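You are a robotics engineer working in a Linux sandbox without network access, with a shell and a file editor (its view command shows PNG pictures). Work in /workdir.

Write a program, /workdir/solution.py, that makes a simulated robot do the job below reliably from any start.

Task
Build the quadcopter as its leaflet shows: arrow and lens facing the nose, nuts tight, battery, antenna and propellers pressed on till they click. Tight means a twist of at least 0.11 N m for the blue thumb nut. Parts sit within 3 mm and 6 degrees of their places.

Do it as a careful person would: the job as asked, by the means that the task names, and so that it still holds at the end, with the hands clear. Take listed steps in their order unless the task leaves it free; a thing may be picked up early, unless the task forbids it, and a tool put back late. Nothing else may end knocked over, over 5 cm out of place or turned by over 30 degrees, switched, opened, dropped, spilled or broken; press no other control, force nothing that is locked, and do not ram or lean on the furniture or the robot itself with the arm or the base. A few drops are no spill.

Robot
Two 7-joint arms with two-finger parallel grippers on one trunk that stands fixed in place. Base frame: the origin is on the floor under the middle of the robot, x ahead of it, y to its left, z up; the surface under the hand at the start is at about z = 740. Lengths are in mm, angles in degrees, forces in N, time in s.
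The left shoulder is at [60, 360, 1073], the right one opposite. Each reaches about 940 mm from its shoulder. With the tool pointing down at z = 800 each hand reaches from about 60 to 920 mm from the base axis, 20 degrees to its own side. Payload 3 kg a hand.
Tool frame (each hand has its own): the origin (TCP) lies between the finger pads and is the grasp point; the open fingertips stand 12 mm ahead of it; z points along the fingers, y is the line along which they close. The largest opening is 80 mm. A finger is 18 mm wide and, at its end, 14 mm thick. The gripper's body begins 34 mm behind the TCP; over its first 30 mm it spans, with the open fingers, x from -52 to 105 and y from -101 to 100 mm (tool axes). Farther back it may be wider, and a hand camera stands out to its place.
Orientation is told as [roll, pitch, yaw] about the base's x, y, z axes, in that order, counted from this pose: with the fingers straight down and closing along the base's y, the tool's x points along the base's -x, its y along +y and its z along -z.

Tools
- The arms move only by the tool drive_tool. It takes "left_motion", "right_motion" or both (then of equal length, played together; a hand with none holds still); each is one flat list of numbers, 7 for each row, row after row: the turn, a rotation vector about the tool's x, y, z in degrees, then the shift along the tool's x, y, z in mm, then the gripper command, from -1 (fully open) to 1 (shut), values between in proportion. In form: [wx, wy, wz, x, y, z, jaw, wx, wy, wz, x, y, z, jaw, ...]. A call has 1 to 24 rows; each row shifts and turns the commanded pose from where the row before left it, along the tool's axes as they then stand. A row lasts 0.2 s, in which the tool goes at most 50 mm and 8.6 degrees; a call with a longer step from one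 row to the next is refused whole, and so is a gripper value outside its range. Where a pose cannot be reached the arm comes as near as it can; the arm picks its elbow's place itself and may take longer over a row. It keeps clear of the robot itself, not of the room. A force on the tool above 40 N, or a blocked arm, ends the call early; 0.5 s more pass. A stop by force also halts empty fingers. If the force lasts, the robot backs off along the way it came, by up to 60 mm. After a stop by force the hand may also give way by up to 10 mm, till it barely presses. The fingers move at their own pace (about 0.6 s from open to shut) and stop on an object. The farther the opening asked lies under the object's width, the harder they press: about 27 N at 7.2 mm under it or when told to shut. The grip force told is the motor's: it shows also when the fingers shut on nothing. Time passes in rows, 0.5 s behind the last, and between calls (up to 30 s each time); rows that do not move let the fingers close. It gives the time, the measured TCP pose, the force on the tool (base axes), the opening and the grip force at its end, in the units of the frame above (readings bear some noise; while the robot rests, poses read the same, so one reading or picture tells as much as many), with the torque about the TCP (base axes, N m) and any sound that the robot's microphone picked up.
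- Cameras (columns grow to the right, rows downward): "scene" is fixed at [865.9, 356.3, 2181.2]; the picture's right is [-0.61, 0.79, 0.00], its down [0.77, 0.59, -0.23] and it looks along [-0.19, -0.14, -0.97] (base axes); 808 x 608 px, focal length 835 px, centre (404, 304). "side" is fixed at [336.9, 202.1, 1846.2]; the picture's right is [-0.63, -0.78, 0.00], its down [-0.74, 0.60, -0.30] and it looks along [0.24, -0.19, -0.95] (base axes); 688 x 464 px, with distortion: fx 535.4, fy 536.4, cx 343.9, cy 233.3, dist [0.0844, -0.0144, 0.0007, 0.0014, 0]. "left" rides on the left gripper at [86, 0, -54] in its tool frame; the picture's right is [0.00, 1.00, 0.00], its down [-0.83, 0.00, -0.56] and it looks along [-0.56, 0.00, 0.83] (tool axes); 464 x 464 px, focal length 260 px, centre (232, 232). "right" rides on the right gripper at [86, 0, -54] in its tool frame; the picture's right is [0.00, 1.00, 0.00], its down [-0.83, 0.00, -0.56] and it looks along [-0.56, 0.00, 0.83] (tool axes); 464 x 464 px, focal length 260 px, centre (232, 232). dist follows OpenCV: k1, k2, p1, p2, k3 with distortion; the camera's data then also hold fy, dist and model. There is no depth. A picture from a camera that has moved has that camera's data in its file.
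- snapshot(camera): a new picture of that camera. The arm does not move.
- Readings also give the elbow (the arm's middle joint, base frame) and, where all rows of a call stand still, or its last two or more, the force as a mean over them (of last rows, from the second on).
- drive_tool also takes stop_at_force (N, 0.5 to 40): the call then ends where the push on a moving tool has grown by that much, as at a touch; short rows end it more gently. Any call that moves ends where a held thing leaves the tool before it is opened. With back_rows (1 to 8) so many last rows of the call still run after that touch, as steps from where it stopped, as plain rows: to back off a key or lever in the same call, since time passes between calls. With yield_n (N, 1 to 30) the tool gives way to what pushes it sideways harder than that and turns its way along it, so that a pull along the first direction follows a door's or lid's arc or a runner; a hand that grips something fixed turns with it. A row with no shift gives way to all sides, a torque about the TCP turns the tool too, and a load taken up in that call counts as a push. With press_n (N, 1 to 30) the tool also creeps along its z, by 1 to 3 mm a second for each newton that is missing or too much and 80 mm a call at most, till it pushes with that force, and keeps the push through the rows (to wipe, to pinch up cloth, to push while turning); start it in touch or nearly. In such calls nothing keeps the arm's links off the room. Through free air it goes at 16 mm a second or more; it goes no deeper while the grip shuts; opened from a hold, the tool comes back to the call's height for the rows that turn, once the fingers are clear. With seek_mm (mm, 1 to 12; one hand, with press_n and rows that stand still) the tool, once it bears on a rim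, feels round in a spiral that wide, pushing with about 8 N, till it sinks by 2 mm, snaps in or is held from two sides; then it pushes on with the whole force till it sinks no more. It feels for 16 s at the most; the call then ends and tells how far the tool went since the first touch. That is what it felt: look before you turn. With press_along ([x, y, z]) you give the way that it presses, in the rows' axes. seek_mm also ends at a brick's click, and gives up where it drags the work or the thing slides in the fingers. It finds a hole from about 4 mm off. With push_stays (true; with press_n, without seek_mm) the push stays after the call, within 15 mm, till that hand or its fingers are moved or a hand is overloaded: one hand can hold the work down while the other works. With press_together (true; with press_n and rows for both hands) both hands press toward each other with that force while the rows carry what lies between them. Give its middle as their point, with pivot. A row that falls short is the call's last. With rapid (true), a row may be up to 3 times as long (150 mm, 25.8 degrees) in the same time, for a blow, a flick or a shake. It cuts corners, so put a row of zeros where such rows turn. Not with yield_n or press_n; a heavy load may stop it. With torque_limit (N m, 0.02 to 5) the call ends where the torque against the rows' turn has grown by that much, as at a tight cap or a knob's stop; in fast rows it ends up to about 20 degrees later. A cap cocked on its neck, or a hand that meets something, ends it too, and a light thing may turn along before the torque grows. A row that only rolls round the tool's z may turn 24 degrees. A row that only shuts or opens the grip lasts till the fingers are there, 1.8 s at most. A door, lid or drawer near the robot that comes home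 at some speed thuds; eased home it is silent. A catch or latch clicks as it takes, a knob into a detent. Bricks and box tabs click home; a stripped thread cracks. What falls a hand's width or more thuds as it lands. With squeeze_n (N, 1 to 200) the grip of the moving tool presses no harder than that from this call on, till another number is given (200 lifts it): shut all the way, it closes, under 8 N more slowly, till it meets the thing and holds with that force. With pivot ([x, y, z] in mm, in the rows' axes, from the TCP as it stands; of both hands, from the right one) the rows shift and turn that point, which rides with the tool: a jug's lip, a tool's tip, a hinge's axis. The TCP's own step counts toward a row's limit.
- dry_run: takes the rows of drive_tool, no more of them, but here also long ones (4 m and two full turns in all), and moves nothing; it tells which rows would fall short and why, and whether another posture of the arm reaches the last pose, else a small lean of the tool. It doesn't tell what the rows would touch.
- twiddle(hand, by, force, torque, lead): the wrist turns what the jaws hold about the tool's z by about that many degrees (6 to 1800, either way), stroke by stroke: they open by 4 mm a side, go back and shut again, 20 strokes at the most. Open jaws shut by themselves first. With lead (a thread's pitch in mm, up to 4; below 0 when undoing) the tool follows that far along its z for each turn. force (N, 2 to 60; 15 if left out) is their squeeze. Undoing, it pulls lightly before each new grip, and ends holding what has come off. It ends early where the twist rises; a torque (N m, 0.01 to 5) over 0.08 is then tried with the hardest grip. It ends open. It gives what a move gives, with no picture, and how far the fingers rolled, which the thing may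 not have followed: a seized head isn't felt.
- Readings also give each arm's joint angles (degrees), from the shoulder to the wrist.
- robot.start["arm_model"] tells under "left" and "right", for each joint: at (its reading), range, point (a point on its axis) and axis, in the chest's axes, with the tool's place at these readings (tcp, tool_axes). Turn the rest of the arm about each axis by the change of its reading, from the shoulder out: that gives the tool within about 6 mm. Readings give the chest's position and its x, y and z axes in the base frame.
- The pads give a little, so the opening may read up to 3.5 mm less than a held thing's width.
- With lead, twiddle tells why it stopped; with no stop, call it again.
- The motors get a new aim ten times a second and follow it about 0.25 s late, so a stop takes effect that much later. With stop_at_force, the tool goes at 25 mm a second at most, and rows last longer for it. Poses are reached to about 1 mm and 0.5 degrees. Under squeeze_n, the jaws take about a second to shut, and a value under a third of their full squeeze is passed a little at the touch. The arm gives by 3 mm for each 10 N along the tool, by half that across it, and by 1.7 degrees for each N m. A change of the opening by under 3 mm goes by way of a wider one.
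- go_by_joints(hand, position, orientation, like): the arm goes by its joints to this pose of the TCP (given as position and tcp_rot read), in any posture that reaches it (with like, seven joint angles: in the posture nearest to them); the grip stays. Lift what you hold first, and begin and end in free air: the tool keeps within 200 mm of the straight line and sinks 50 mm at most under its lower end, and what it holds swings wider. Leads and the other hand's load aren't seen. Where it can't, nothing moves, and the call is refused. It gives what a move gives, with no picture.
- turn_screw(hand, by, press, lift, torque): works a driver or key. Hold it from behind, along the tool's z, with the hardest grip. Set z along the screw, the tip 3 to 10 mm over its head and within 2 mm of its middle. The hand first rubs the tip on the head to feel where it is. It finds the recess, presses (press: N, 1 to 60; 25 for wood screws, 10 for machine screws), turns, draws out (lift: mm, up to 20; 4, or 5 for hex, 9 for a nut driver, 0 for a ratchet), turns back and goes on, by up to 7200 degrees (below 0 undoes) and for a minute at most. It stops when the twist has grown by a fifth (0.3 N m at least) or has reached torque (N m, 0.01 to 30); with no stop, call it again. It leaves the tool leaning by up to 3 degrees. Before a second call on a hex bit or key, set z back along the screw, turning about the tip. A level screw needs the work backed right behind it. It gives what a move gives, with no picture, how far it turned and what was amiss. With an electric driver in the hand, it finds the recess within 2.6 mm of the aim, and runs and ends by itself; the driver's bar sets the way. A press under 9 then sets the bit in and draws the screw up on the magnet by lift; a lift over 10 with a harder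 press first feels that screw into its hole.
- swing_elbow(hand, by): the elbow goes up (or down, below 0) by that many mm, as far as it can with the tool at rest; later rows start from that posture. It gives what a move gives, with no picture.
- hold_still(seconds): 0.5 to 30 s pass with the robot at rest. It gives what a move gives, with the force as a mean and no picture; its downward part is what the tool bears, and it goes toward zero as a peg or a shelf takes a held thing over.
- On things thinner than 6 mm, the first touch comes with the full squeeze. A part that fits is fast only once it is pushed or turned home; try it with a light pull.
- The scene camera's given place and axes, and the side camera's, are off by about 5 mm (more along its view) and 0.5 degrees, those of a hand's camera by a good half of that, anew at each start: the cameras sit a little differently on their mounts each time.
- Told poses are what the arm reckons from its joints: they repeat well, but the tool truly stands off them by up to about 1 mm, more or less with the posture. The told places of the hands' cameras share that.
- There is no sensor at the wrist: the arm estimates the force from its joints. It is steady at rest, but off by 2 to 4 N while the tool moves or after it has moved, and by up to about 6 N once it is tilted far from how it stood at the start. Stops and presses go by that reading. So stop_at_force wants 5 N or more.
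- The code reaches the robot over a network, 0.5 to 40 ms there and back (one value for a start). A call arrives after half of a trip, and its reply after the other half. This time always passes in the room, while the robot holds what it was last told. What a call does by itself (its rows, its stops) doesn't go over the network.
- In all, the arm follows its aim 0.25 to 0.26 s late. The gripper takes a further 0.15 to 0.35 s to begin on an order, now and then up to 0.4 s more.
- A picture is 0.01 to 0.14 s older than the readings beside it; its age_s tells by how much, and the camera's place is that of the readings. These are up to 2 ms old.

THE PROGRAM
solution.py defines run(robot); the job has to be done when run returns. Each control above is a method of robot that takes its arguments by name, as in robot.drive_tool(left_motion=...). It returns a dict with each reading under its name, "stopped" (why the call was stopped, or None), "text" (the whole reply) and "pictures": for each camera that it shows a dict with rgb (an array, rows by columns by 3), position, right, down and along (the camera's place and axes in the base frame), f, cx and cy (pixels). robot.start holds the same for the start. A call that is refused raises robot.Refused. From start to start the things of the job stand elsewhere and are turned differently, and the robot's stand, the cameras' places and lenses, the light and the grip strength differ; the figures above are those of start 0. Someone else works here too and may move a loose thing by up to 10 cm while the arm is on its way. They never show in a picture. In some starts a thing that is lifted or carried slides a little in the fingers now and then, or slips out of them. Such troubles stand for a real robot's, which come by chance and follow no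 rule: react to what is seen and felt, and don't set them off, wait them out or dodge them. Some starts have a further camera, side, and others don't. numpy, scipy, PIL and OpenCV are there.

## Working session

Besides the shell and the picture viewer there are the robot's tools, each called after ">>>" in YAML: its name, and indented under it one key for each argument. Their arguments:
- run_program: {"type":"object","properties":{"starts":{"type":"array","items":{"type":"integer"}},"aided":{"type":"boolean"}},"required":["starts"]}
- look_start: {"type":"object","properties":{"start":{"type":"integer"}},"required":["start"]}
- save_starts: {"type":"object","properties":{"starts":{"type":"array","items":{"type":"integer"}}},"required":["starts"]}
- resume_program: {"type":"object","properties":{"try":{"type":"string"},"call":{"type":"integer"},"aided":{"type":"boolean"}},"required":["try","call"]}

Start 0 reads:
time: 0.0
left_position: [551.5, 353.8, 991.8]
left_tcp_rot: [0.0, 0.0, 0.0]
left_contact_force: [0.0, 0.0, 0.0]
left_wrist_torque: [0.0, 0.0, 0.0]
left_gripper_width: 79.9
left_gripper_force: 0.0
left_joint angles: [-0.4, -3.6, 1.1, 135.5, 0.1, 48.1, 0.6]
left_elbow: [123.2, 359.0, 1394.1]
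right_position: [538.4, -219.2, 986.0]
right_tcp_rot: [0.0, 0.0, 0.0]
right_contact_force: [0.0, 0.0, 0.0]
right_wrist_torque: [0.0, 0.0, 0.0]
right_gripper_width: 79.9
right_gripper_force: 0.1
right_joint angles: [12.1, -1.9, 4.3, 134.4, 0.2, 47.5, 16.3]
right_elbow: [129.2, -338.9, 1392.1]
chest position: [-0.1, -0.1, 1073.0]
chest axes: [[1.0, -0.0002, 0.0], [0.0002, 1.0, 0.0], [0.0, 0.0, 1.0]]
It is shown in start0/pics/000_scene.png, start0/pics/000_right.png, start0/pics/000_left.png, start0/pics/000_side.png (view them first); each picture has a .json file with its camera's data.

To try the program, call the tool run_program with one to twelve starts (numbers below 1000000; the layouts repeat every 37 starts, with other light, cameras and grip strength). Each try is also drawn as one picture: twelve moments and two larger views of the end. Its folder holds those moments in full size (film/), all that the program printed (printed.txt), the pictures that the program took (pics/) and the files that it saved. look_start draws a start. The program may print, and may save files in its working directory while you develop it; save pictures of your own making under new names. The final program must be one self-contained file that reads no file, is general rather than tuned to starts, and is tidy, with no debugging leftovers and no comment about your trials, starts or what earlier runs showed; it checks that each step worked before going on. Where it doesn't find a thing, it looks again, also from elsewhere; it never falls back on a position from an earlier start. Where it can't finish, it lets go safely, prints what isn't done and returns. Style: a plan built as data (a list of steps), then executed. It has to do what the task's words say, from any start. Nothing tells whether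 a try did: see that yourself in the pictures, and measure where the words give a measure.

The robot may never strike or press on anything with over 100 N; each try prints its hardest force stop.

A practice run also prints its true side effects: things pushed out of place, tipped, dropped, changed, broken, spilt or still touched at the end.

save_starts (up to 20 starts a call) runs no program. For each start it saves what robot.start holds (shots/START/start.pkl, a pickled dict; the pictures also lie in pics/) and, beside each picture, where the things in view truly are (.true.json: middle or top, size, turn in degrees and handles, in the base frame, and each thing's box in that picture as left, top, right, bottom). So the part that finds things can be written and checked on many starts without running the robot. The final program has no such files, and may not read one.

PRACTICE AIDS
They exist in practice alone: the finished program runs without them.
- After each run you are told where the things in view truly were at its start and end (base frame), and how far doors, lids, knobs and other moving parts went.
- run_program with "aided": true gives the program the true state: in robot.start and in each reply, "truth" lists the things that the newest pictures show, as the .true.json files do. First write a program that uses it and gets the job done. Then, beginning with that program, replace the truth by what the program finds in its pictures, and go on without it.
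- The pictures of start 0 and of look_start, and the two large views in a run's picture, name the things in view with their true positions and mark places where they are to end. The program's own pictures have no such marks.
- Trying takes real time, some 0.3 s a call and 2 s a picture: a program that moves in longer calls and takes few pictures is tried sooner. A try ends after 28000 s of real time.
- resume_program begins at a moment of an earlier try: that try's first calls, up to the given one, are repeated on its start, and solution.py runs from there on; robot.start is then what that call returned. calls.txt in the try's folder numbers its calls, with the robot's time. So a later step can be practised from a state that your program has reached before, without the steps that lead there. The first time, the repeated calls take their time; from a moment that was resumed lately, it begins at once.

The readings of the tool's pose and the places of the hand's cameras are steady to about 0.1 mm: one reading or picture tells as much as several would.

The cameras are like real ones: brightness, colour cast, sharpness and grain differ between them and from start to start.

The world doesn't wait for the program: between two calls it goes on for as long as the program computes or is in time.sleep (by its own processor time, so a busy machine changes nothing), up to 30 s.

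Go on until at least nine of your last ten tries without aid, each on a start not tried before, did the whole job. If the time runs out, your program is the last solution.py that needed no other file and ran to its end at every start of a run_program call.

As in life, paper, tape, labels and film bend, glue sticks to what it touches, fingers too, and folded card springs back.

```bash
cd /workdir; ls -laR . | head -60; nproc; free -g; python3 -c "import cv2, scipy, numpy; print(cv2.__version__, scipy.__version__, numpy.__version__)"
```

```text
.:
total 16
drwxr-xr-x  4 agent agent 4096 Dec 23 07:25 .
drwxr-xr-x 22 root  root  4096 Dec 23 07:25 ..
drwxr-xr-x  2 agent agent 4096 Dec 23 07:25 pics
drwxr-xr-x  3 agent agent 4096 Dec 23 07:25 start0

./pics:
total 8
drwxr-xr-x 2 agent agent 4096 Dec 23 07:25 .
drwxr-xr-x 4 agent agent 4096 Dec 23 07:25 ..

./start0:
total 12
drwxr-xr-x 3 agent agent 4096 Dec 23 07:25 .
drwxr-xr-x 4 agent agent 4096 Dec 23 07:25 ..
drwxr-xr-x 2 agent agent 4096 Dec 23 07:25 pics

./start0/pics:
total 1836
drwxr-xr-x 2 agent agent   4096 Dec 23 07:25 .
drwxr-xr-x 3 agent agent   4096 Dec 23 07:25 ..
-rw-r--r-- 1 agent agent    193 Jan  1  1970 000_left.json
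-rw-r--r-- 1 agent agent 322847 Jan  1  1970 000_left.png
-rw-r--r-- 1 agent agent    194 Jan  1  1970 000_right.json
-rw-r--r-- 1 agent agent 326769 Jan  1  1970 000_right.png
-rw-r--r-- 1 agent agent    196 Jan  1  1970 000_scene.json
-rw-r--r-- 1 agent agent 702140 Jan  1  1970 000_scene.png
-rw-r--r-- 1 agent agent    271 Jan  1  1970 000_side.json
-rw-r--r-- 1 agent agent 498649 Jan  1  1970 000_side.png
2
               total        used        free      shared  buff/cache   available
Mem:               3           0           3           0           0           3
Swap:              0           0           0
4.12.0 1.16.1 2.3.5
```

View /workdir/start0/pics/000_scene.png

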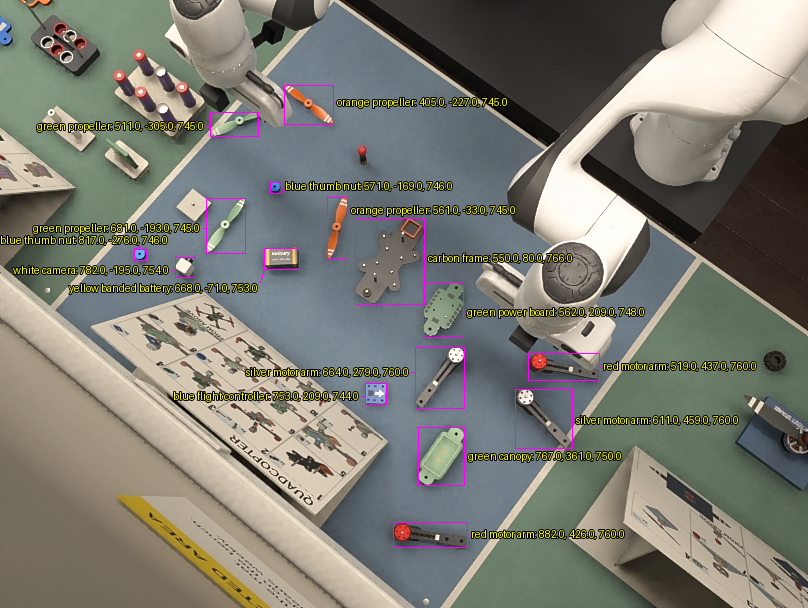

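View /workdir/start0/pics/000_right.png

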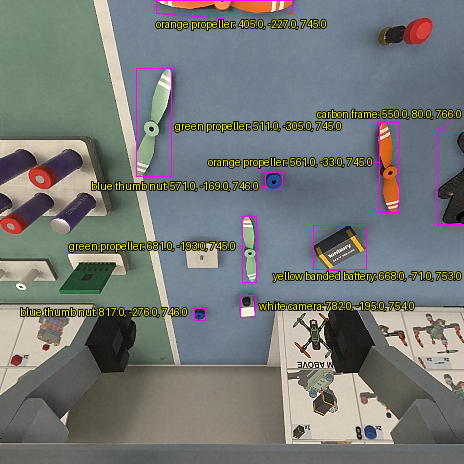

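View /workdir/start0/pics/000_left.png

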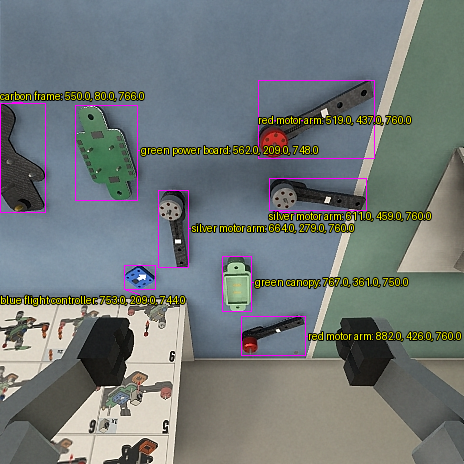

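View /workdir/start0/pics/000_side.png

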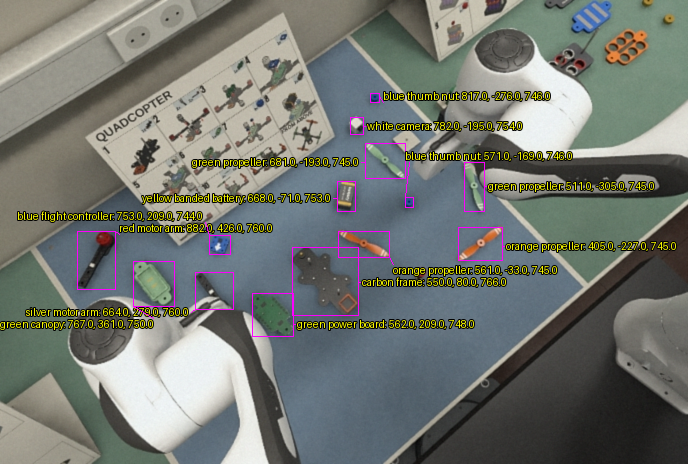

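>>> save_starts:
  starts: [0,1,2,3,4,5,6,7,8,9,10,11,12,13,14,15,16,17,18,19]

```text
shots/0: start.pkl, pics/000_scene.true.json, pics/000_right.true.json, pics/000_left.true.json, pics/000_side.true.json
shots/1: start.pkl, pics/000_scene.true.json, pics/000_right.true.json, pics/000_left.true.json, pics/000_side.true.json
shots/2: start.pkl, pics/000_scene.true.json, pics/000_right.true.json, pics/000_left.true.json, pics/000_side.true.json
shots/3: start.pkl, pics/000_scene.true.json, pics/000_right.true.json, pics/000_left.true.json, pics/000_side.true.json
shots/4: start.pkl, pics/000_scene.true.json, pics/000_right.true.json, pics/000_left.true.json, pics/000_side.true.json
shots/5: start.pkl, pics/000_scene.true.json, pics/000_right.true.json, pics/000_left.true.json, pics/000_side.true.json
shots/6: start.pkl, pics/000_scene.true.json, pics/000_right.true.json, pics/000_left.true.json, pics/000_side.true.json
shots/7: start.pkl, pics/000_scene.true.json, pics/000_right.true.json, pics/000_left.true.json, pics/000_side.true.json
shots/8: start.pkl, pics/000_scene.true.json, pics/000_right.true.json, pics/000_left.true.json, pics/000_side.true.json
shots/9: start.pkl, pics/000_scene.true.json, pics/000_right.true.json, pics/000_left.true.json, pics/000_side.true.json
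shots/10: start.pkl, pics/000_scene.true.json, pics/000_right.true.json, pics/000_left.true.json, pics/000_side.true.json
shots/11: start.pkl, pics/000_scene.true.json, pics/000_right.true.json, pics/000_left.true.json, pics/000_side.true.json
shots/12: start.pkl, pics/000_scene.true.json, pics/000_right.true.json, pics/000_left.true.json, pics/000_side.true.json
shots/13: start.pkl, pics/000_scene.true.json, pics/000_right.true.json, pics/000_left.true.json, pics/000_side.true.json
shots/14: start.pkl, pics/000_scene.true.json, pics/000_right.true.json, pics/000_left.true.json, pics/000_side.true.json
shots/15: start.pkl, pics/000_scene.true.json, pics/000_right.true.json, pics/000_left.true.json, pics/000_side.true.json
shots/16: start.pkl, pics/000_scene.true.json, pics/000_right.true.json, pics/000_left.true.json, pics/000_side.true.json
shots/17: start.pkl, pics/000_scene.true.json, pics/000_right.true.json, pics/000_left.true.json, pics/000_side.true.json
shots/18: start.pkl, pics/000_scene.true.json, pics/000_right.true.json, pics/000_left.true.json, pics/000_side.true.json
shots/19: start.pkl, pics/000_scene.true.json, pics/000_right.true.json, pics/000_left.true.json, pics/000_side.true.json
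```

```bash
cd /workdir; cat start0/pics/*.json; echo; ls shots | head -30; ls -R shots/0; pip list 2>/dev/null | head -50
```

```text
{"position": [464.1, 353.9, 1046.6], "right": [-0.0013, 1.0, 0.0007], "down": [0.8268, 0.0007, 0.5625], "along": [0.5625, 0.0013, -0.8268], "f": 259.9, "cx": 232.0, "cy": 232.0, "age_s": 0.099}{"position": [452.7, -220.2, 1040.2], "right": [-0.0011, 1.0, 0.0008], "down": [0.8269, 0.0005, 0.5622], "along": [0.5622, 0.0013, -0.8269], "f": 259.9, "cx": 232.0, "cy": 232.0, "age_s": 0.074}{"position": [865.9, 356.3, 2181.2], "right": [-0.6112, 0.7914, 0.0], "down": [0.7694, 0.5943, -0.2341], "along": [-0.1853, -0.1431, -0.9722], "f": 835.2, "cx": 404.0, "cy": 304.0, "age_s": 0.082}{"position": [336.9, 202.1, 1846.2], "right": [-0.626, -0.7798, 0.0], "down": [-0.743, 0.5964, -0.3036], "along": [0.2367, -0.19, -0.9528], "f": 535.4, "cx": 343.9, "cy": 233.3, "fy": 536.4, "dist": [0.0844, -0.0144, 0.0007, 0.0014, 0], "model": "radial", "age_s": 0.094}
0
1
10
11
12
13
14
15
16
17
18
19
2
3
4
5
6
7
8
9
shots/0:
pics
start.pkl

shots/0/pics:
000_left.json
000_left.png
000_left.true.json
000_right.json
000_right.png
000_right.true.json
000_scene.json
000_scene.png
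000_scene.true.json
000_side.json
000_side.png
000_side.true.json
```

```bash
cd /workdir; cat shots/0/pics/000_scene.true.json; echo; python3 -c "
import pickle
d=pickle.load(open('shots/0/start.pkl','rb'))
for k,v in d.items():
    if k=='pictures':
        for c,p in v.items(): print(c,{a:(b if a!='rgb' else b.shape) for a,b in p.items()})
    else: print(k,repr(v)[:2500])
"; python3 -m pip list 2>/dev/null | head -50; which gcc g++ cc
```

```text
{"time_s": 0.0, "things": [{"name": "carbon frame", "centre": [550.0, 80.0, 766.0], "size": [87.0, 168.0, 52.0], "yaw": -85.0, "tilt": 0, "foot_top_z": [740.0, 792.0], "box": [355, 218, 424, 304]}, {"name": "red motor arm", "centre": [882.0, 426.0, 760.0], "size": [121.0, 30.0, 41.0], "yaw": -61.0, "tilt": 0, "foot_top_z": [740.0, 781.0], "box": [393, 522, 467, 547]}, {"name": "silver motor arm", "centre": [611.0, 459.0, 760.0], "size": [121.0, 30.0, 41.0], "yaw": -99.0, "tilt": 0, "foot_top_z": [740.0, 781.0], "box": [515, 389, 572, 448]}, {"name": "red motor arm", "centre": [519.0, 437.0, 760.0], "size": [121.0, 30.0, 41.0], "yaw": -63.0, "tilt": 0, "foot_top_z": [740.0, 781.0], "box": [528, 353, 599, 380]}, {"name": "silver motor arm", "centre": [664.0, 279.0, 760.0], "size": [121.0, 30.0, 41.0], "yaw": -180.0, "tilt": 0, "foot_top_z": [740.0, 781.0], "box": [415, 347, 464, 408]}, {"name": "green power board", "centre": [562.0, 209.0, 748.0], "size": [54.0, 108.0, 17.0], "yaw": 96.0, "tilt": 0, "foot_top_z": [740.0, 757.0], "box": [423, 282, 463, 337]}, {"name": "blue flight controller", "centre": [753.0, 209.0, 744.0], "size": [34.0, 34.0, 8.0], "yaw": -144.0, "tilt": 0, "foot_top_z": [740.0, 748.0], "box": [365, 383, 386, 404]}, {"name": "white camera", "centre": [782.0, -195.0, 754.0], "size": [22.0, 29.0, 28.0], "yaw":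 -84.0, "tilt": 0, "foot_top_z": [740.0, 768.0], "box": [175, 257, 195, 277]}, {"name": "green canopy", "centre": [767.0, 361.0, 750.0], "size": [44.0, 108.0, 20.0], "yaw": 92.0, "tilt": 0, "foot_top_z": [740.0, 760.0], "box": [418, 427, 464, 485]}, {"name": "orange propeller", "centre": [561.0, -33.0, 745.0], "size": [16.0, 120.0, 10.0], "yaw": 114.0, "tilt": 0, "foot_top_z": [740.0, 750.0], "box": [327, 197, 347, 258]}, {"name": "green propeller", "centre": [681.0, -193.0, 745.0], "size": [16.0, 120.0, 10.0], "yaw": 96.0, "tilt": 0, "foot_top_z": [740.0, 750.0], "box": [206, 198, 245, 253]}, {"name": "orange propeller", "centre": [405.0, -227.0, 745.0], "size": [16.0, 120.0, 10.0], "yaw": -2.0, "tilt": 0, "foot_top_z": [740.0, 750.0], "box": [284, 85, 333, 124]}, {"name": "green propeller", "centre": [511.0, -305.0, 745.0], "size": [16.0, 120.0, 10.0], "yaw": -115.0, "tilt": 0, "foot_top_z": [740.0, 750.0], "box": [210, 112, 258, 136]}, {"name": "blue thumb nut", "centre": [817.0, -276.0, 746.0], "size": [19.0, 19.0, 12.0], "yaw": 93.0, "tilt": 0, "foot_top_z": [740.0, 752.0], "box": [134, 249, 146, 260]}, {"name": "blue thumb nut", "centre": [571.0, -169.0, 746.0], "size": [19.0, 19.0, 12.0], "yaw": -147.0, "tilt": 0, "foot_top_z": [740.0, 752.0], "box": [270, 182, 281, 193]}, {"name": "yellow banded battery", "centre": [668.0, -71.0, 753.0], "size": [30.0, 58.0, 26.0], "yaw": 40.0, "tilt": 0, "foot_top_z": [740.0, 766.0], "box": [264, 248, 299, 269]}]}
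stopped None
text 'time: 0.0\nleft_position: [551.5, 353.8, 991.8]\nleft_tcp_rot: [0.0, 0.0, 0.0]\nleft_contact_force: [0.0, 0.0, 0.0]\nleft_wrist_torque: [0.0, 0.0, 0.0]\nleft_gripper_width: 79.9\nleft_gripper_force: 0.0\nleft_joint angles: [-0.4, -3.6, 1.1, 135.5, 0.1, 48.1, 0.6]\nleft_elbow: [123.2, 359.0, 1394.1]\nright_position: [538.4, -219.2, 986.0]\nright_tcp_rot: [0.0, 0.0, 0.0]\nright_contact_force: [0.0, 0.0, 0.0]\nright_wrist_torque: [0.0, 0.0, 0.0]\nright_gripper_width: 79.9\nright_gripper_force: 0.1\nright_joint angles: [12.1, -1.9, 4.3, 134.4, 0.2, 47.5, 16.3]\nright_elbow: [129.2, -338.9, 1392.1]\nchest position: [-0.1, -0.1, 1073.0]\nchest axes: [[1.0, -0.0002, 0.0], [0.0002, 1.0, 0.0], [0.0, 0.0, 1.0]]'
time 0.0
left_position [551.5, 353.8, 991.8]
left_tcp_rot [0.0, 0.0, 0.0]
left_contact_force [0.0, 0.0, 0.0]
left_wrist_torque [0.0, 0.0, 0.0]
left_gripper_width 79.9
left_gripper_force 0.0
left_joint angles [-0.4, -3.6, 1.1, 135.5, 0.1, 48.1, 0.6]
left_elbow [123.2, 359.0, 1394.1]
right_position [538.4, -219.2, 986.0]
right_tcp_rot [0.0, 0.0, 0.0]
right_contact_force [0.0, 0.0, 0.0]
right_wrist_torque [0.0, 0.0, 0.0]
right_gripper_width 79.9
right_gripper_force 0.1
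right_joint angles [12.1, -1.9, 4.3, 134.4, 0.2, 47.5, 16.3]
right_elbow [129.2, -338.9, 1392.1]
chest position [-0.1, -0.1, 1073.0]
chest axes [[1.0, -0.0002, 0.0], [0.0002, 1.0, 0.0], [0.0, 0.0, 1.0]]
scene {'position': array([ 865.9,  356.3, 2181.2]), 'right': array([-0.6112,  0.7914,  0.    ]), 'down': array([ 0.7694,  0.5943, -0.2341]), 'along': array([-0.1853, -0.1431, -0.9722]), 'f': 835.2, 'cx': 404.0, 'cy': 304.0, 'age_s': 0.082, 'rgb': (608, 808, 3)}
right {'position': array([ 452.7, -220.2, 1040.2]), 'right': array([-1.1e-03,  1.0e+00,  8.0e-04]), 'down': array([8.269e-01, 5.000e-04, 5.622e-01]), 'along': array([ 0.5622,  0.0013, -0.8269]), 'f': 259.9, 'cx': 232.0, 'cy': 232.0, 'age_s': 0.074, 'rgb': (464, 464, 3)}
left {'position': array([ 464.1,  353.9, 1046.6]), 'right': array([-1.3e-03,  1.0e+00,  7.0e-04]), 'down': array([8.268e-01, 7.000e-04, 5.625e-01]), 'along': array([ 0.5625,  0.0013, -0.8268]), 'f': 259.9, 'cx': 232.0, 'cy': 232.0, 'age_s': 0.099, 'rgb': (464, 464, 3)}
side {'position': array([ 336.9,  202.1, 1846.2]), 'right': array([-0.626 , -0.7798,  0.    ]), 'down': array([-0.743 ,  0.5964, -0.3036]), 'along': array([ 0.2367, -0.19  , -0.9528]), 'f': 535.4, 'cx': 343.9, 'cy': 233.3, 'fy': 536.4, 'dist': array([ 0.0844, -0.0144,  0.0007,  0.0014,  0.    ]), 'model': 'radial', 'age_s': 0.094, 'rgb': (464, 688, 3)}
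arm_model {'left': {'at': [-0.4, -3.6, 1.1, 135.46, 0.1, 48.13, 0.63], 'range': [[-164.0, 164.0], [-99.0, 99.0], [-164.0, 164.0], [6.0, 174.0], [-164.0, 164.0], [-33.0, 179.0], [-209.0, 119.0]], 'point': [[60.0, 360.0, 0.0], [60.0, 360.0, 0.0], [40.1, 359.9, 315.4], [122.5, 358.9, 320.6], [463.5, 354.9, 125.8], [463.5, 354.9, 125.8], [551.5, 353.9, 18.8]], 'axis': [[0.0, 0.0, -1.0], [-0.0069, 1.0, 0.0], [0.0628, 0.0004, -0.998], [0.0122, 0.9999, 0.0012], [-0.7447, 0.0083, 0.6673], [0.0111, 0.9999, 0.0], [-0.0002, 0.0, 1.0]], 'slides': [False, False, False, False, False, False, False], 'tcp': [551.5, 353.9, -81.2], 'tool_axes': [[-1.0, 0.0002, -0.0002], [0.0002, 1.0, 0.0], [0.0002, 0.0, -1.0]]}, 'right': {'at': [12.14, -1.91, 4.26, 134.42, 0.2, 47.49, 16.27], 'range': [[-164.0, 164.0], [-99.0, 99.0], [-164.0, 164.0], [6.0, 174.0], [-164.0, 164.0], [-33.0, 179.0], [-209.0, 119.0]], 'point': [[60.0, -360.0, 0.0], [60.0, -360.0, 0.0], [49.7, -362.2, 315.8], [128.8, -338.9, 318.6], [454.0, -243.8, 119.9], [454.0, -243.8, 119.9], [538.4, -219.1, 12.9]], 'axis': [[0.0, 0.0, 1.0], [-0.2103, 0.9776, 0.0], [-0.0326, -0.007, 0.9994], [-0.2823, 0.9593, -0.0025], [0.7076, 0.2065, -0.6757], [-0.28, 0.96, 0.0001], [0.0, 0.0001, -1.0]], 'slides': [False, False, False, False, False, False, False], 'tcp': [538.5, -219.1, -87.1], 'tool_axes': [[-1.0, 0.0001, 0.0], [0.0001, 1.0, 0.0001], [0.0, 0.0001, -1.0]]}}which: no gcc in (/usr/local/sbin:/usr/local/bin:/usr/sbin:/usr/bin:/sbin:/bin)
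which: no g++ in (/usr/local/sbin:/usr/local/bin:/usr/sbin:/usr/bin:/sbin:/bin)
which: no cc in (/usr/local/sbin:/usr/local/bin:/usr/sbin:/usr/bin:/sbin:/bin)
```

>>> save_starts:
  starts: [20,21,22,23,24,25]

```text
shots/20: start.pkl, pics/000_scene.true.json, pics/000_right.true.json, pics/000_left.true.json, pics/000_side.true.json
shots/21: start.pkl, pics/000_scene.true.json, pics/000_right.true.json, pics/000_left.true.json, pics/000_side.true.json
shots/22: start.pkl, pics/000_scene.true.json, pics/000_right.true.json, pics/000_left.true.json, pics/000_side.true.json
shots/23: start.pkl, pics/000_scene.true.json, pics/000_right.true.json, pics/000_left.true.json, pics/000_side.true.json
shots/24: start.pkl, pics/000_scene.true.json, pics/000_right.true.json, pics/000_left.true.json, pics/000_side.true.json
shots/25: start.pkl, pics/000_scene.true.json, pics/000_right.true.json, pics/000_left.true.json, pics/000_side.true.json
```

```bash
cd /workdir; mkdir -p tmp; python3 -c "
import cv2, numpy as np, json
ims=[cv2.resize(cv2.imread(f'shots/{i}/pics/000_scene.png'),None,fx=0.62,fy=0.62,interpolation=cv2.INTER_AREA) for i in range(1,10)]
print([i.shape for i in ims])
cv2.imwrite('tmp/m.png',np.vstack([np.hstack(ims[i*3:i*3+3]) for i in range(3)]))
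for i in range(26):
    t=json.load(open(f'shots/{i}/pics/000_scene.true.json'))['things']
    c=json.load(open(f'shots/{i}/pics/000_scene.json'))
    f=[x for x in t if 'frame' in x['name']]
    print(i,len(t),c['position'],c['f'],[(x['centre'],x['yaw'],x['size']) for x in f], sorted(set(x['name'] for x in t)-set(['carbon frame','red motor arm','silver motor arm','green power board','blue flight controller','white camera','blue thumb nut','yellow banded battery'])))
"
```

```text
[(377, 501, 3), (377, 501, 3), (377, 501, 3), (377, 501, 3), (377, 501, 3), (377, 501, 3), (377, 501, 3), (377, 501, 3), (377, 501, 3)]
0 16 [865.9, 356.3, 2181.2] 835.2 [([550.0, 80.0, 766.0], -85.0, [87.0, 168.0, 52.0])] ['green canopy', 'green propeller', 'orange propeller']
1 16 [414.6, -51.2, 1876.9] 817.8 [([719.0, 160.0, 766.0], -70.0, [87.0, 168.0, 52.0])] ['green canopy', 'green propeller', 'orange propeller']
2 16 [875.4, -158.8, 1791.0] 654.3 [([664.0, -32.0, 766.0], -168.0, [87.0, 168.0, 52.0])] ['green canopy', 'green propeller', 'orange propeller']
3 16 [111.8, 60.0, 2139.0] 835.2 [([658.0, -29.0, 766.0], 167.0, [87.0, 168.0, 52.0])] ['green canopy', 'green propeller', 'orange propeller']
4 16 [495.9, -335.3, 1855.3] 592.9 [([591.0, -10.0, 766.0], 118.0, [87.0, 168.0, 52.0])] ['green canopy', 'green propeller', 'orange propeller']
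5 16 [239.4, 346.9, 2140.5] 835.2 [([489.0, -16.0, 766.0], -60.0, [87.0, 168.0, 52.0])] ['green canopy', 'green propeller', 'orange propeller']
6 16 [373.9, 314.2, 1846.7] 714.1 [([647.0, 64.0, 766.0], -86.0, [87.0, 168.0, 52.0])] ['green canopy', 'green propeller', 'orange propeller']
7 16 [816.3, -442.4, 2170.6] 835.2 [([572.0, -148.0, 766.0], -114.0, [87.0, 168.0, 52.0])] ['green canopy', 'green propeller', 'orange propeller']
8 16 [869.5, 251.8, 1894.8] 521.2 [([464.0, -93.0, 766.0], 37.0, [87.0, 168.0, 52.0])] ['green canopy', 'green propeller', 'orange propeller']
9 16 [881.5, 124.9, 1861.0] 692.5 [([669.0, -28.0, 766.0], -87.0, [87.0, 168.0, 52.0])] ['green canopy', 'green propeller', 'orange propeller']
10 16 [406.7, 240.5, 1842.2] 797.1 [([562.0, -4.0, 766.0], 84.0, [87.0, 168.0, 52.0])] ['green canopy', 'green propeller', 'orange propeller']
11 16 [554.9, 208.9, 1885.9] 595.0 [([709.0, 151.0, 766.0], 98.0, [87.0, 168.0, 52.0])] ['green canopy', 'green propeller', 'orange propeller']
12 16 [360.3, 129.1, 1831.8] 678.0 [([734.0, -20.0, 766.0], 91.0, [87.0, 168.0, 52.0])] ['green canopy', 'green propeller', 'orange propeller']
13 16 [832.9, 130.7, 2228.1] 756.3 [([583.0, -36.0, 766.0], 91.0, [87.0, 168.0, 52.0])] ['green canopy', 'green propeller', 'orange propeller']
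14 16 [969.8, 8.8, 1815.2] 634.2 [([589.0, 37.0, 766.0], 175.0, [87.0, 168.0, 52.0])] ['green canopy', 'green propeller', 'orange propeller']
15 16 [464.7, 220.6, 1883.5] 616.7 [([647.0, 56.0, 766.0], -70.0, [87.0, 168.0, 52.0])] ['green canopy', 'green propeller', 'orange propeller']
16 16 [776.8, -28.6, 1853.9] 681.3 [([662.0, -66.0, 766.0], -90.0, [87.0, 168.0, 52.0])] ['green canopy', 'green propeller', 'orange propeller']
17 16 [842.0, 194.6, 1795.1] 601.2 [([666.0, 133.0, 766.0], -95.0, [87.0, 168.0, 52.0])] ['green canopy', 'green propeller', 'orange propeller']
18 16 [291.4, 216.1, 1814.8] 616.2 [([626.0, 32.0, 766.0], -90.0, [87.0, 168.0, 52.0])] ['green canopy', 'green propeller', 'orange propeller']
19 16 [201.0, 232.8, 2199.1] 835.2 [([720.0, 8.0, 766.0], -11.0, [87.0, 168.0, 52.0])] ['green canopy', 'green propeller', 'orange propeller']
20 16 [369.2, -73.1, 1871.5] 777.3 [([700.0, 64.0, 766.0], -86.0, [87.0, 168.0, 52.0])] ['green canopy', 'green propeller', 'orange propeller']
21 16 [838.8, 64.5, 1891.5] 666.4 [([616.0, -69.0, 766.0], -90.0, [87.0, 168.0, 52.0])] ['green canopy', 'green propeller', 'orange propeller']
22 16 [749.0, 256.8, 1910.4] 493.6 [([676.0, 89.0, 766.0], -86.0, [87.0, 168.0, 52.0])] ['green canopy', 'green propeller', 'orange propeller']
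23 16 [112.4, 275.4, 2253.9] 835.2 [([452.0, 115.0, 766.0], -59.0, [87.0, 168.0, 52.0])] ['green canopy', 'green propeller', 'orange propeller']
24 16 [299.8, 195.3, 1820.9] 718.4 [([728.0, -88.0, 766.0], 178.0, [87.0, 168.0, 52.0])] ['green canopy', 'green propeller', 'orange propeller']
25 16 [494.7, 126.4, 2232.8] 835.2 [([471.0, -38.0, 766.0], 6.0, [87.0, 168.0, 52.0])] ['green canopy', 'green propeller', 'orange propeller']
```

View /workdir/tmp/m.png

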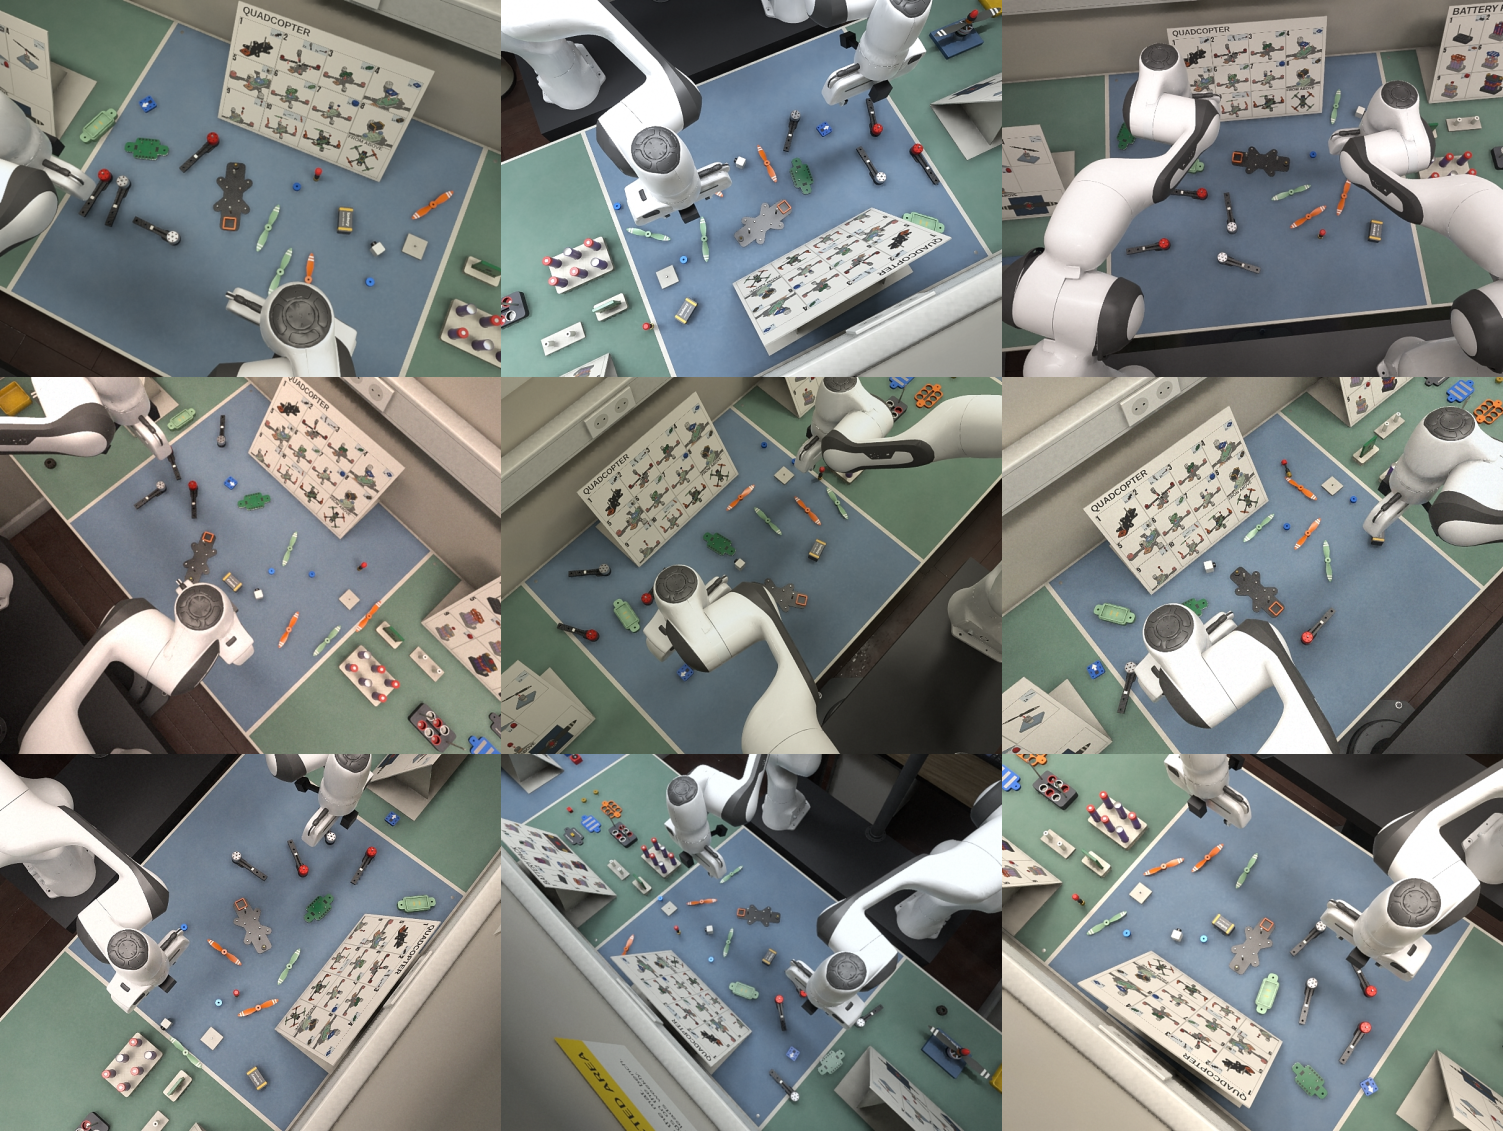

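```bash
cd /workdir; cat > dev.py <<'EOF'
import json, numpy as np, cv2, pickle
def loadcam(path):
    c=json.load(open(path.replace('.png','.json')))
    for k in ('position','right','down','along'): c[k]=np.array(c[k],float)
    c['rgb']=cv2.imread(path)[:,:,::-1].copy()
    return c
def ray(c,u,v):
    x=(u-c['cx'])/c['f']; y=(v-c['cy'])/c.get('fy',c['f'])
    if 'dist' in c:
        x,y=cv2.undistortPoints(np.array([[[x,y]]],float),np.eye(3),np.array(c['dist'],float))[0,0]
    d=c['along']+x*c['right']+y*c['down']
    return d/np.linalg.norm(d)
def onz(c,u,v,z):
    d=ray(c,u,v); return c['position']+d*(z-c['position'][2])/d[2]
def tri(obs):
    A=np.zeros((3,3)); b=np.zeros(3)
    for c,u,v in obs:
        d=ray(c,u,v); M=np.eye(3)-np.outer(d,d); A+=M; b+=M@c['position']
    return np.linalg.solve(A,b)
def proj(c,P):
    P=np.asarray(P,float)-c['position']
    z=P@c['along']; return np.stack([c['cx']+c['f']*(P@c['right'])/z, c['cy']+c['f']*(P@c['down'])/z],-1)
EOF
python3 -c "
from dev import *
s=loadcam('shots/0/pics/000_scene.png'); d=loadcam('shots/0/pics/000_side.png')
print(onz(s,207,292,740),onz(s,388,438,740), onz(d,334,143,740), onz(d,176,246,740))
print(tri([(s,91,326),(d,283,14)]),tri([(s,304,513),(d,85,137)]))
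print(tri([(s,207,292),(d,334,143)]),tri([(s,388,438),(d,176,246)]))
print('ant',onz(s,363,163,740),onz(s,194,205,745))
"
```

```text
[ 788.26460169 -146.95203225  740.        ] [794.3249543  266.50886066 740.        ] [ 794.5785083  -136.19184831  740.        ] [814.29925429 279.15496849 740.        ]
[ 941.66095055 -142.865723   1020.43814786] [ 954.78608963  263.56145689 1014.28310873]
[ 788.81783923 -136.13807842  756.48896458] [795.67686682 272.67556049 785.4261742 ]
ant [425.22042435 -79.88757708 740.        ] [ 679.12765305 -271.02589693  745.        ]
```

```bash
cd /workdir; cat > solution.py <<'EOF'
import numpy as np, cv2, pickle
from scipy.spatial.transform import Rotation as Rot
R0=np.diag([-1.,1,-1])
def pose(r,h):
    return np.array(r[h+'_position'],float), Rot.from_euler('xyz',r[h+'_tcp_rot'],degrees=True).as_matrix()@R0
def rows(p,R,p2,R2,jaw,step=40,ang=7):
    w=Rot.from_matrix(R.T@R2).as_rotvec()
    n=int(max(1,np.ceil(np.linalg.norm(p2-p)/step),np.ceil(np.degrees(np.linalg.norm(w))/ang)))
    out=[]
    for i in range(n):
        Ri=R@Rot.from_rotvec(w*i/n).as_matrix()
        out+=list(np.degrees(w/n))+list(Ri.T@(p2-p)/n)+[jaw]
    return [float(x) for x in out]
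def run(robot):
    st={'r':robot.start}
    def move(h,p2,R2,jaw=-1):
        p,R=pose(st['r'],h)
        r=robot.drive_tool(**{h+'_motion':rows(p,R,np.array(p2,float),R2,jaw)})
        st['r']=r
        print(h,np.round(p2,1),r[h+'_position'],r[h+'_tcp_rot'],r['stopped'],r['time'],list(r.get('pictures',{}).keys()))
        return r
    Rv=Rot.from_euler('y',-27,degrees=True).as_matrix()@R0
    n=np.array([-0.87,0,0.49]); b=np.array([791,0,740.]); up=np.array([0.49,0,0.87])
    first=True
    for h,ys in (('left',[215,112]),('right',[10,-92])):
        p0,_=pose(st['r'],h)
        for y in ys:
            for s in (215,130,50):
                cam=b+up*s+n*150+[0,y,0]
                r=move(h,cam-Rv@[86,0,-54],Rv)
                if first: print(r['text']); print(r.keys()); first=False
                r2=robot.snapshot(camera=h)
        print(r2['text'],r2.keys())
        move(h,p0,R0)
EOF
```

```text
(no output)
```

>>> run_program:
  starts: [0]

```text
start 0: the program ran to its end; ended at 24 s after 26 calls; force stops 0; side effects: none; picture: runs/003_start0/film.png
truly, at the start (base frame, mm): carbon frame middle [550.0, 80.0, 766.0], turned -85.0 degrees; red motor arm middle [882.0, 426.0, 760.0], turned -61.0 degrees; silver motor arm middle [611.0, 459.0, 760.0], turned -99.0 degrees; red motor arm middle [519.0, 437.0, 760.0], turned -63.0 degrees; silver motor arm middle [664.0, 279.0, 760.0], turned -180.0 degrees; green power board middle [562.0, 209.0, 748.0], turned 96.0 degrees; blue flight controller middle [753.0, 209.0, 744.0], turned -144.0 degrees; white camera middle [782.0, -195.0, 754.0], turned -84.0 degrees; green canopy middle [767.0, 361.0, 750.0], turned 92.0 degrees; orange propeller middle [561.0, -33.0, 745.0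], turned 114.0 degrees; green propeller middle [681.0, -193.0, 745.0], turned 96.0 degrees; orange propeller middle [405.0, -227.0, 745.0], turned -2.0 degrees; green propeller middle [511.0, -305.0, 745.0], turned -115.0 degrees; blue thumb nut middle [817.0, -276.0, 746.0], turned 93.0 degrees; blue thumb nut middle [571.0, -169.0, 746.0], turned -147.0 degrees; yellow banded battery middle [668.0, -71.0, 753.0], turned 40.0 degrees
truly, at the end (base frame, mm): carbon frame middle [550.0, 80.0, 766.0], turned -85.0 degrees; red motor arm middle [882.0, 426.0, 760.0], turned -61.0 degrees; silver motor arm middle [611.0, 459.0, 760.0], turned -99.0 degrees; red motor arm middle [519.0, 437.0, 760.0], turned -63.0 degrees; silver motor arm middle [664.0, 279.0, 760.0], turned -180.0 degrees; green power board middle [562.0, 209.0, 748.0], turned 96.0 degrees; blue flight controller middle [753.0, 209.0, 744.0], turned -144.0 degrees; white camera middle [782.0, -195.0, 754.0], turned -84.0 degrees; green canopy middle [767.0, 361.0, 750.0], turned 92.0 degrees; orange propeller middle [561.0, -33.0, 745.0], turned 114.0 degrees; green propeller middle [681.0, -193.0, 745.0], turned 96.0 degrees; orange propeller middle [405.0, -227.0, 745.0], turned -2.0 degrees; green propeller middle [511.0, -305.0, 745.0], turned -115.0 degrees; blue thumb nut middle [817.0, -276.0, 746.0], turned 93.0 degrees; blue thumb nut middle [571.0, -169.0, 746.0], turned -147.0 degrees; yellow banded battery middle [668.0, -71.0, 753.0], turned 40.0 degrees
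left [867.  215.  991.5] [867.1, 215.5, 991.6] [0.0, -27.0, -0.1] None 2.7 []
time: 2.7
left_position: [867.1, 215.5, 991.6]
left_tcp_rot: [0.0, -27.0, -0.1]
left_contact_force: [-0.3, -2.5, -1.0]
left_wrist_torque: [0.3, -0.07, 0.06]
left_gripper_width: 79.9
left_gripper_force: 0.0
left_joint angles: [10.1, 42.1, 0.8, 76.9, -9.1, 34.7, 16.7]
left_elbow: [329.1, 311.1, 1251.8]
right_position: [538.3, -219.3, 985.8]
right_tcp_rot: [0.0, 0.0, 0.0]
right_contact_force: [-1.0, -0.6, 0.2]
right_wrist_torque: [0.03, 0.0, -0.07]
right_gripper_width: 79.9
right_gripper_force: 0.0
right_joint angles: [12.1, -1.9, 4.3, 134.5, 0.2, 47.5, 16.3]
right_elbow: [129.2, -338.9, 1392.1]
left joints allow a turn about the tool's z of: [240.0, -120.0]
chest position: [-0.1, -0.2, 1073.0]
chest axes: [[1.0, -0.0001, 0.0], [0.0001, 1.0, 0.0], [0.0, 0.0, 1.0]]
dict_keys(['stopped', 'text', 'time', 'left_position', 'left_tcp_rot', 'left_contact_force', 'left_wrist_torque', 'left_gripper_width', 'left_gripper_force', 'left_joint angles', 'left_elbow', 'right_position', 'right_tcp_rot', 'right_contact_force', 'right_wrist_torque', 'right_gripper_width', 'right_gripper_force', 'right_joint angles', 'right_elbow', "left joints allow a turn about the tool's z of", 'chest position', 'chest axes', 'pictures'])
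left [825.3 215.  917.5] [825.1, 214.5, 917.7] [-0.1, -27.2, 0.0] None 3.9 []
left [786.1 215.  847.9] [786.4, 214.8, 848.1] [-0.1, -27.2, 0.0] None 4.8 []
left [867.  112.  991.5] [867.7, 112.4, 990.0] [0.3, -26.5, 0.2] None 6.3 []
left [825.3 112.  917.5] [825.5, 111.0, 918.2] [-0.3, -27.2, -0.1] None 7.4 []
left [786.1 112.  847.9] [786.6, 112.8, 847.7] [0.1, -26.9, -0.2] None 8.6 []
taken dict_keys(['stopped', 'text', 'taken', 'pictures'])
left [551.5 353.8 991.8] [550.8, 353.4, 991.8] [0.0, -0.3, 0.2] None 11.8 []
right [867.   10.  991.5] [860.1, 5.2, 990.5] [0.1, -26.4, 0.0] None 15.0 []
right [825.3  10.  917.5] [825.5, 9.6, 918.7] [0.0, -27.3, -0.1] None 16.4 []
right [786.1  10.  847.9] [785.8, 9.8, 847.8] [-0.3, -27.0, 0.1] None 17.5 []
right [867.  -92.  991.5] [867.6, -91.8, 990.5] [0.1, -26.5, 0.1] None 19.0 []
right [825.3 -92.  917.5] [825.2, -91.9, 918.4] [0.1, -27.6, -0.1] None 20.1 []
right [786.1 -92.  847.9] [786.2, -92.3, 847.4] [0.3, -27.0, -0.2] None 21.3 []
taken dict_keys(['stopped', 'text', 'taken', 'pictures'])
right [ 538.2 -219.1  985.9] [539.2, -219.1, 987.6] [-0.1, 0.1, 0.3] None 23.5 []
```

```bash
cd /workdir; ls runs/003_start0 runs/003_start0/pics | head -50; cat runs/003_start0/calls.txt | head -5 | cut -c1-200; python3 -c "
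import cv2,glob,numpy as np
fs=sorted(f for f in glob.glob('runs/003_start0/pics/*.png') if not '/000_' in f)
print(fs)
ims=[cv2.imread(f) for f in fs]
cv2.imwrite('tmp/m.png',np.hstack([np.vstack([im[:400] for im in ims[i*3:i*3+3]]) for i in range(4)]))
"
```

```text
runs/003_start0:
calls.txt
film
film.png
pics
printed.txt
solution.py

runs/003_start0/pics:
000_left.json
000_left.png
000_right.json
000_right.png
000_scene.json
000_scene.png
000_side.json
000_side.png
002_left.json
002_left.png
004_left.json
004_left.png
006_left.json
006_left.png
009_left.json
009_left.png
011_left.json
011_left.png
013_left.json
013_left.png
017_right.json
017_right.png
019_right.json
019_right.png
022_right.json
022_right.png
024_right.json
024_right.png
026_right.json
026_right.png
028_right.json
028_right.png
1 2.7 s drive_tool
2 2.8 s snapshot
3 3.9 s drive_tool
4 3.9 s snapshot
5 4.8 s drive_tool
['runs/003_start0/pics/002_left.png', 'runs/003_start0/pics/004_left.png', 'runs/003_start0/pics/006_left.png', 'runs/003_start0/pics/009_left.png', 'runs/003_start0/pics/011_left.png', 'runs/003_start0/pics/013_left.png', 'runs/003_start0/pics/017_right.png', 'runs/003_start0/pics/019_right.png', 'runs/003_start0/pics/022_right.png', 'runs/003_start0/pics/024_right.png', 'runs/003_start0/pics/026_right.png', 'runs/003_start0/pics/028_right.png']
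```

View /workdir/tmp/m.png

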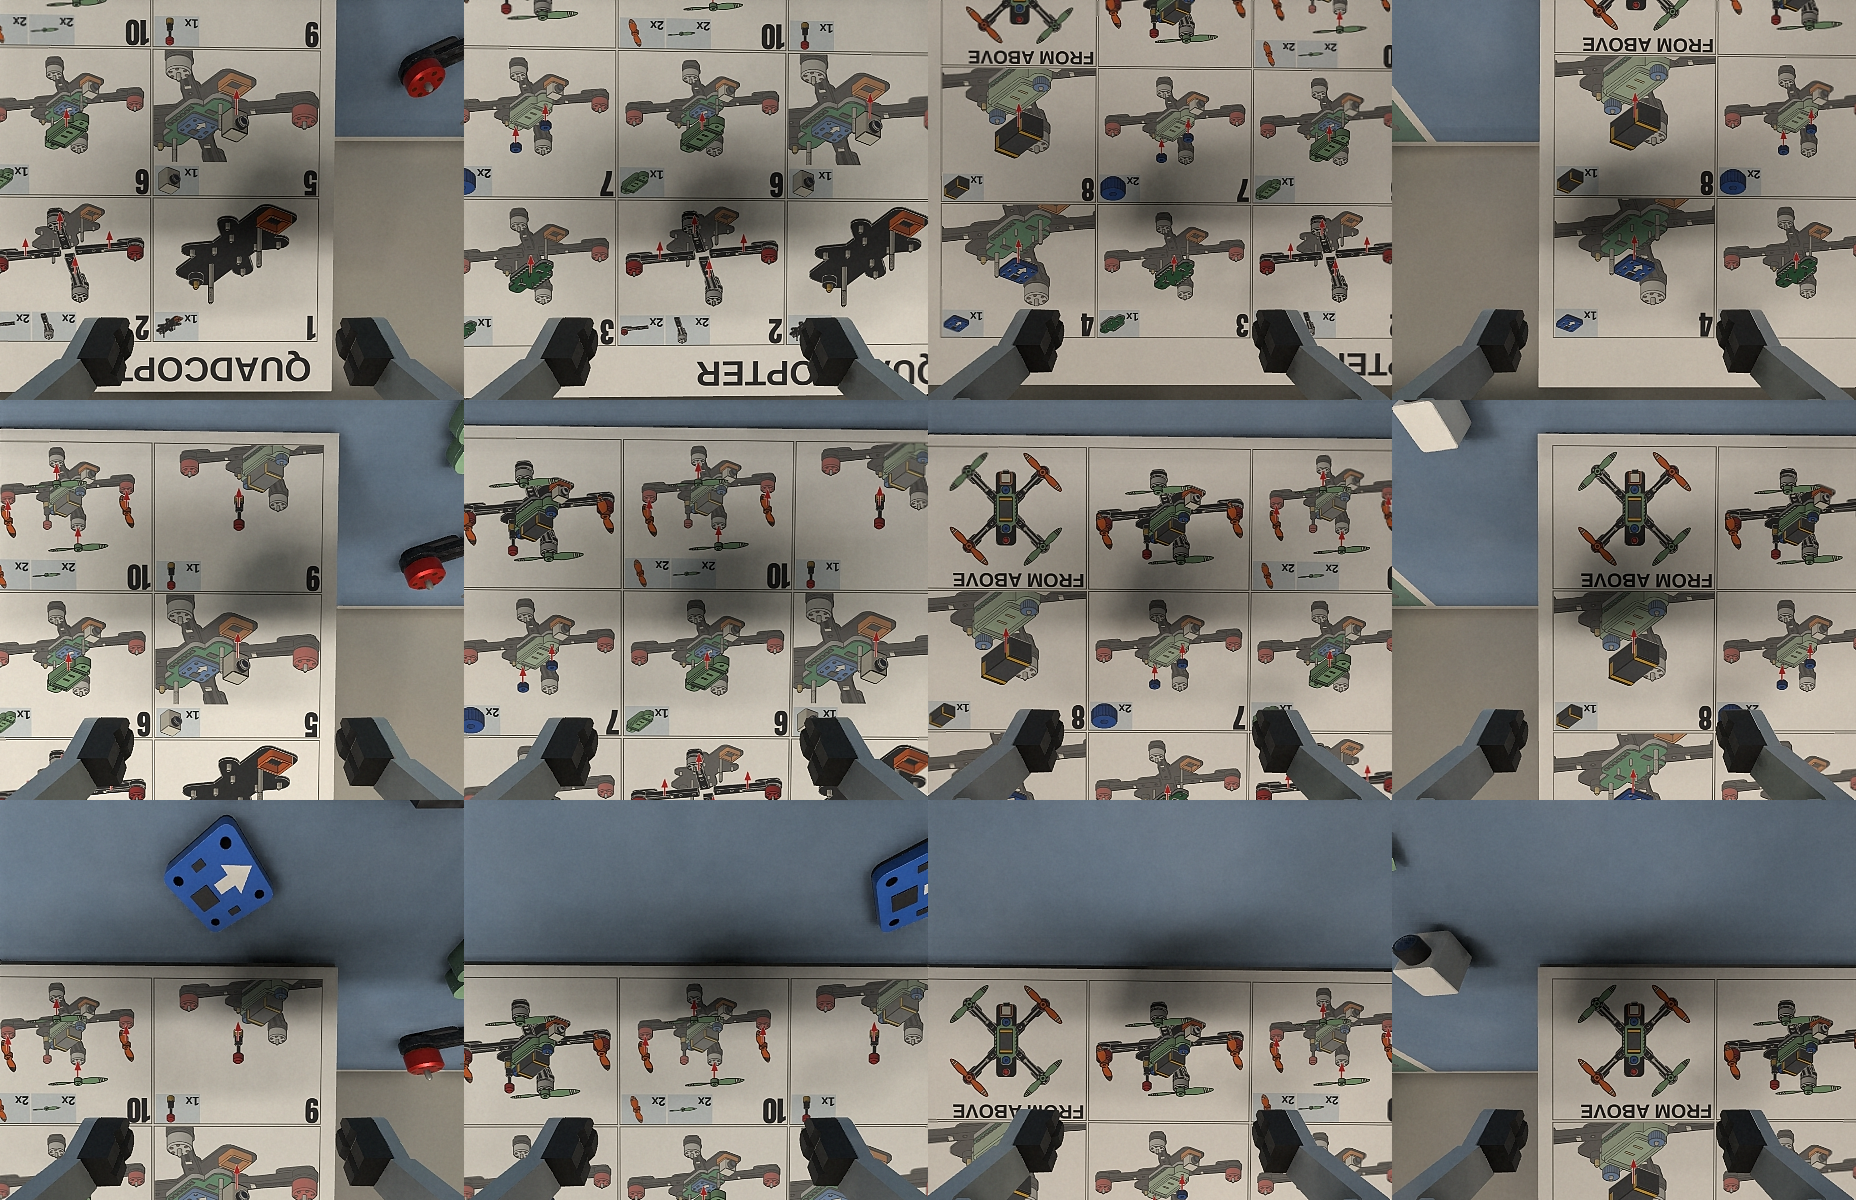

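```bash
cd /workdir; python3 -c "
import cv2,glob,numpy as np
P='runs/003_start0/pics/'
def c(f,x0,y0,x1,y1):
    im=cv2.imread(P+f+'.png')[y0:y1,x0:x1][::-1,::-1]
    im=cv2.resize(im,(520,460),interpolation=cv2.INTER_LANCZOS4)
    return np.clip(im*1.35,0,255).astype('uint8')
a=[c('002_left',150,197,322,345),c('009_left',152,198,324,346),c('017_right',168,202,340,346),c('024_right',158,198,330,346),c('002_left',152,50,324,198),c('009_left',155,52,327,200)]
b=[c('019_right',156,190,328,338),c('026_right',158,192,330,340),c('004_left',152,42,324,192),c('011_left',158,40,330,190),c('019_right',158,46,330,192),c('026_right',158,46,330,192)]
for n,x in (('m',a),('m2',b)): cv2.imwrite('tmp/%s.png'%n,np.vstack([np.hstack(x[:3]),np.hstack(x[3:])]))
"
```

```text
(no output)
```

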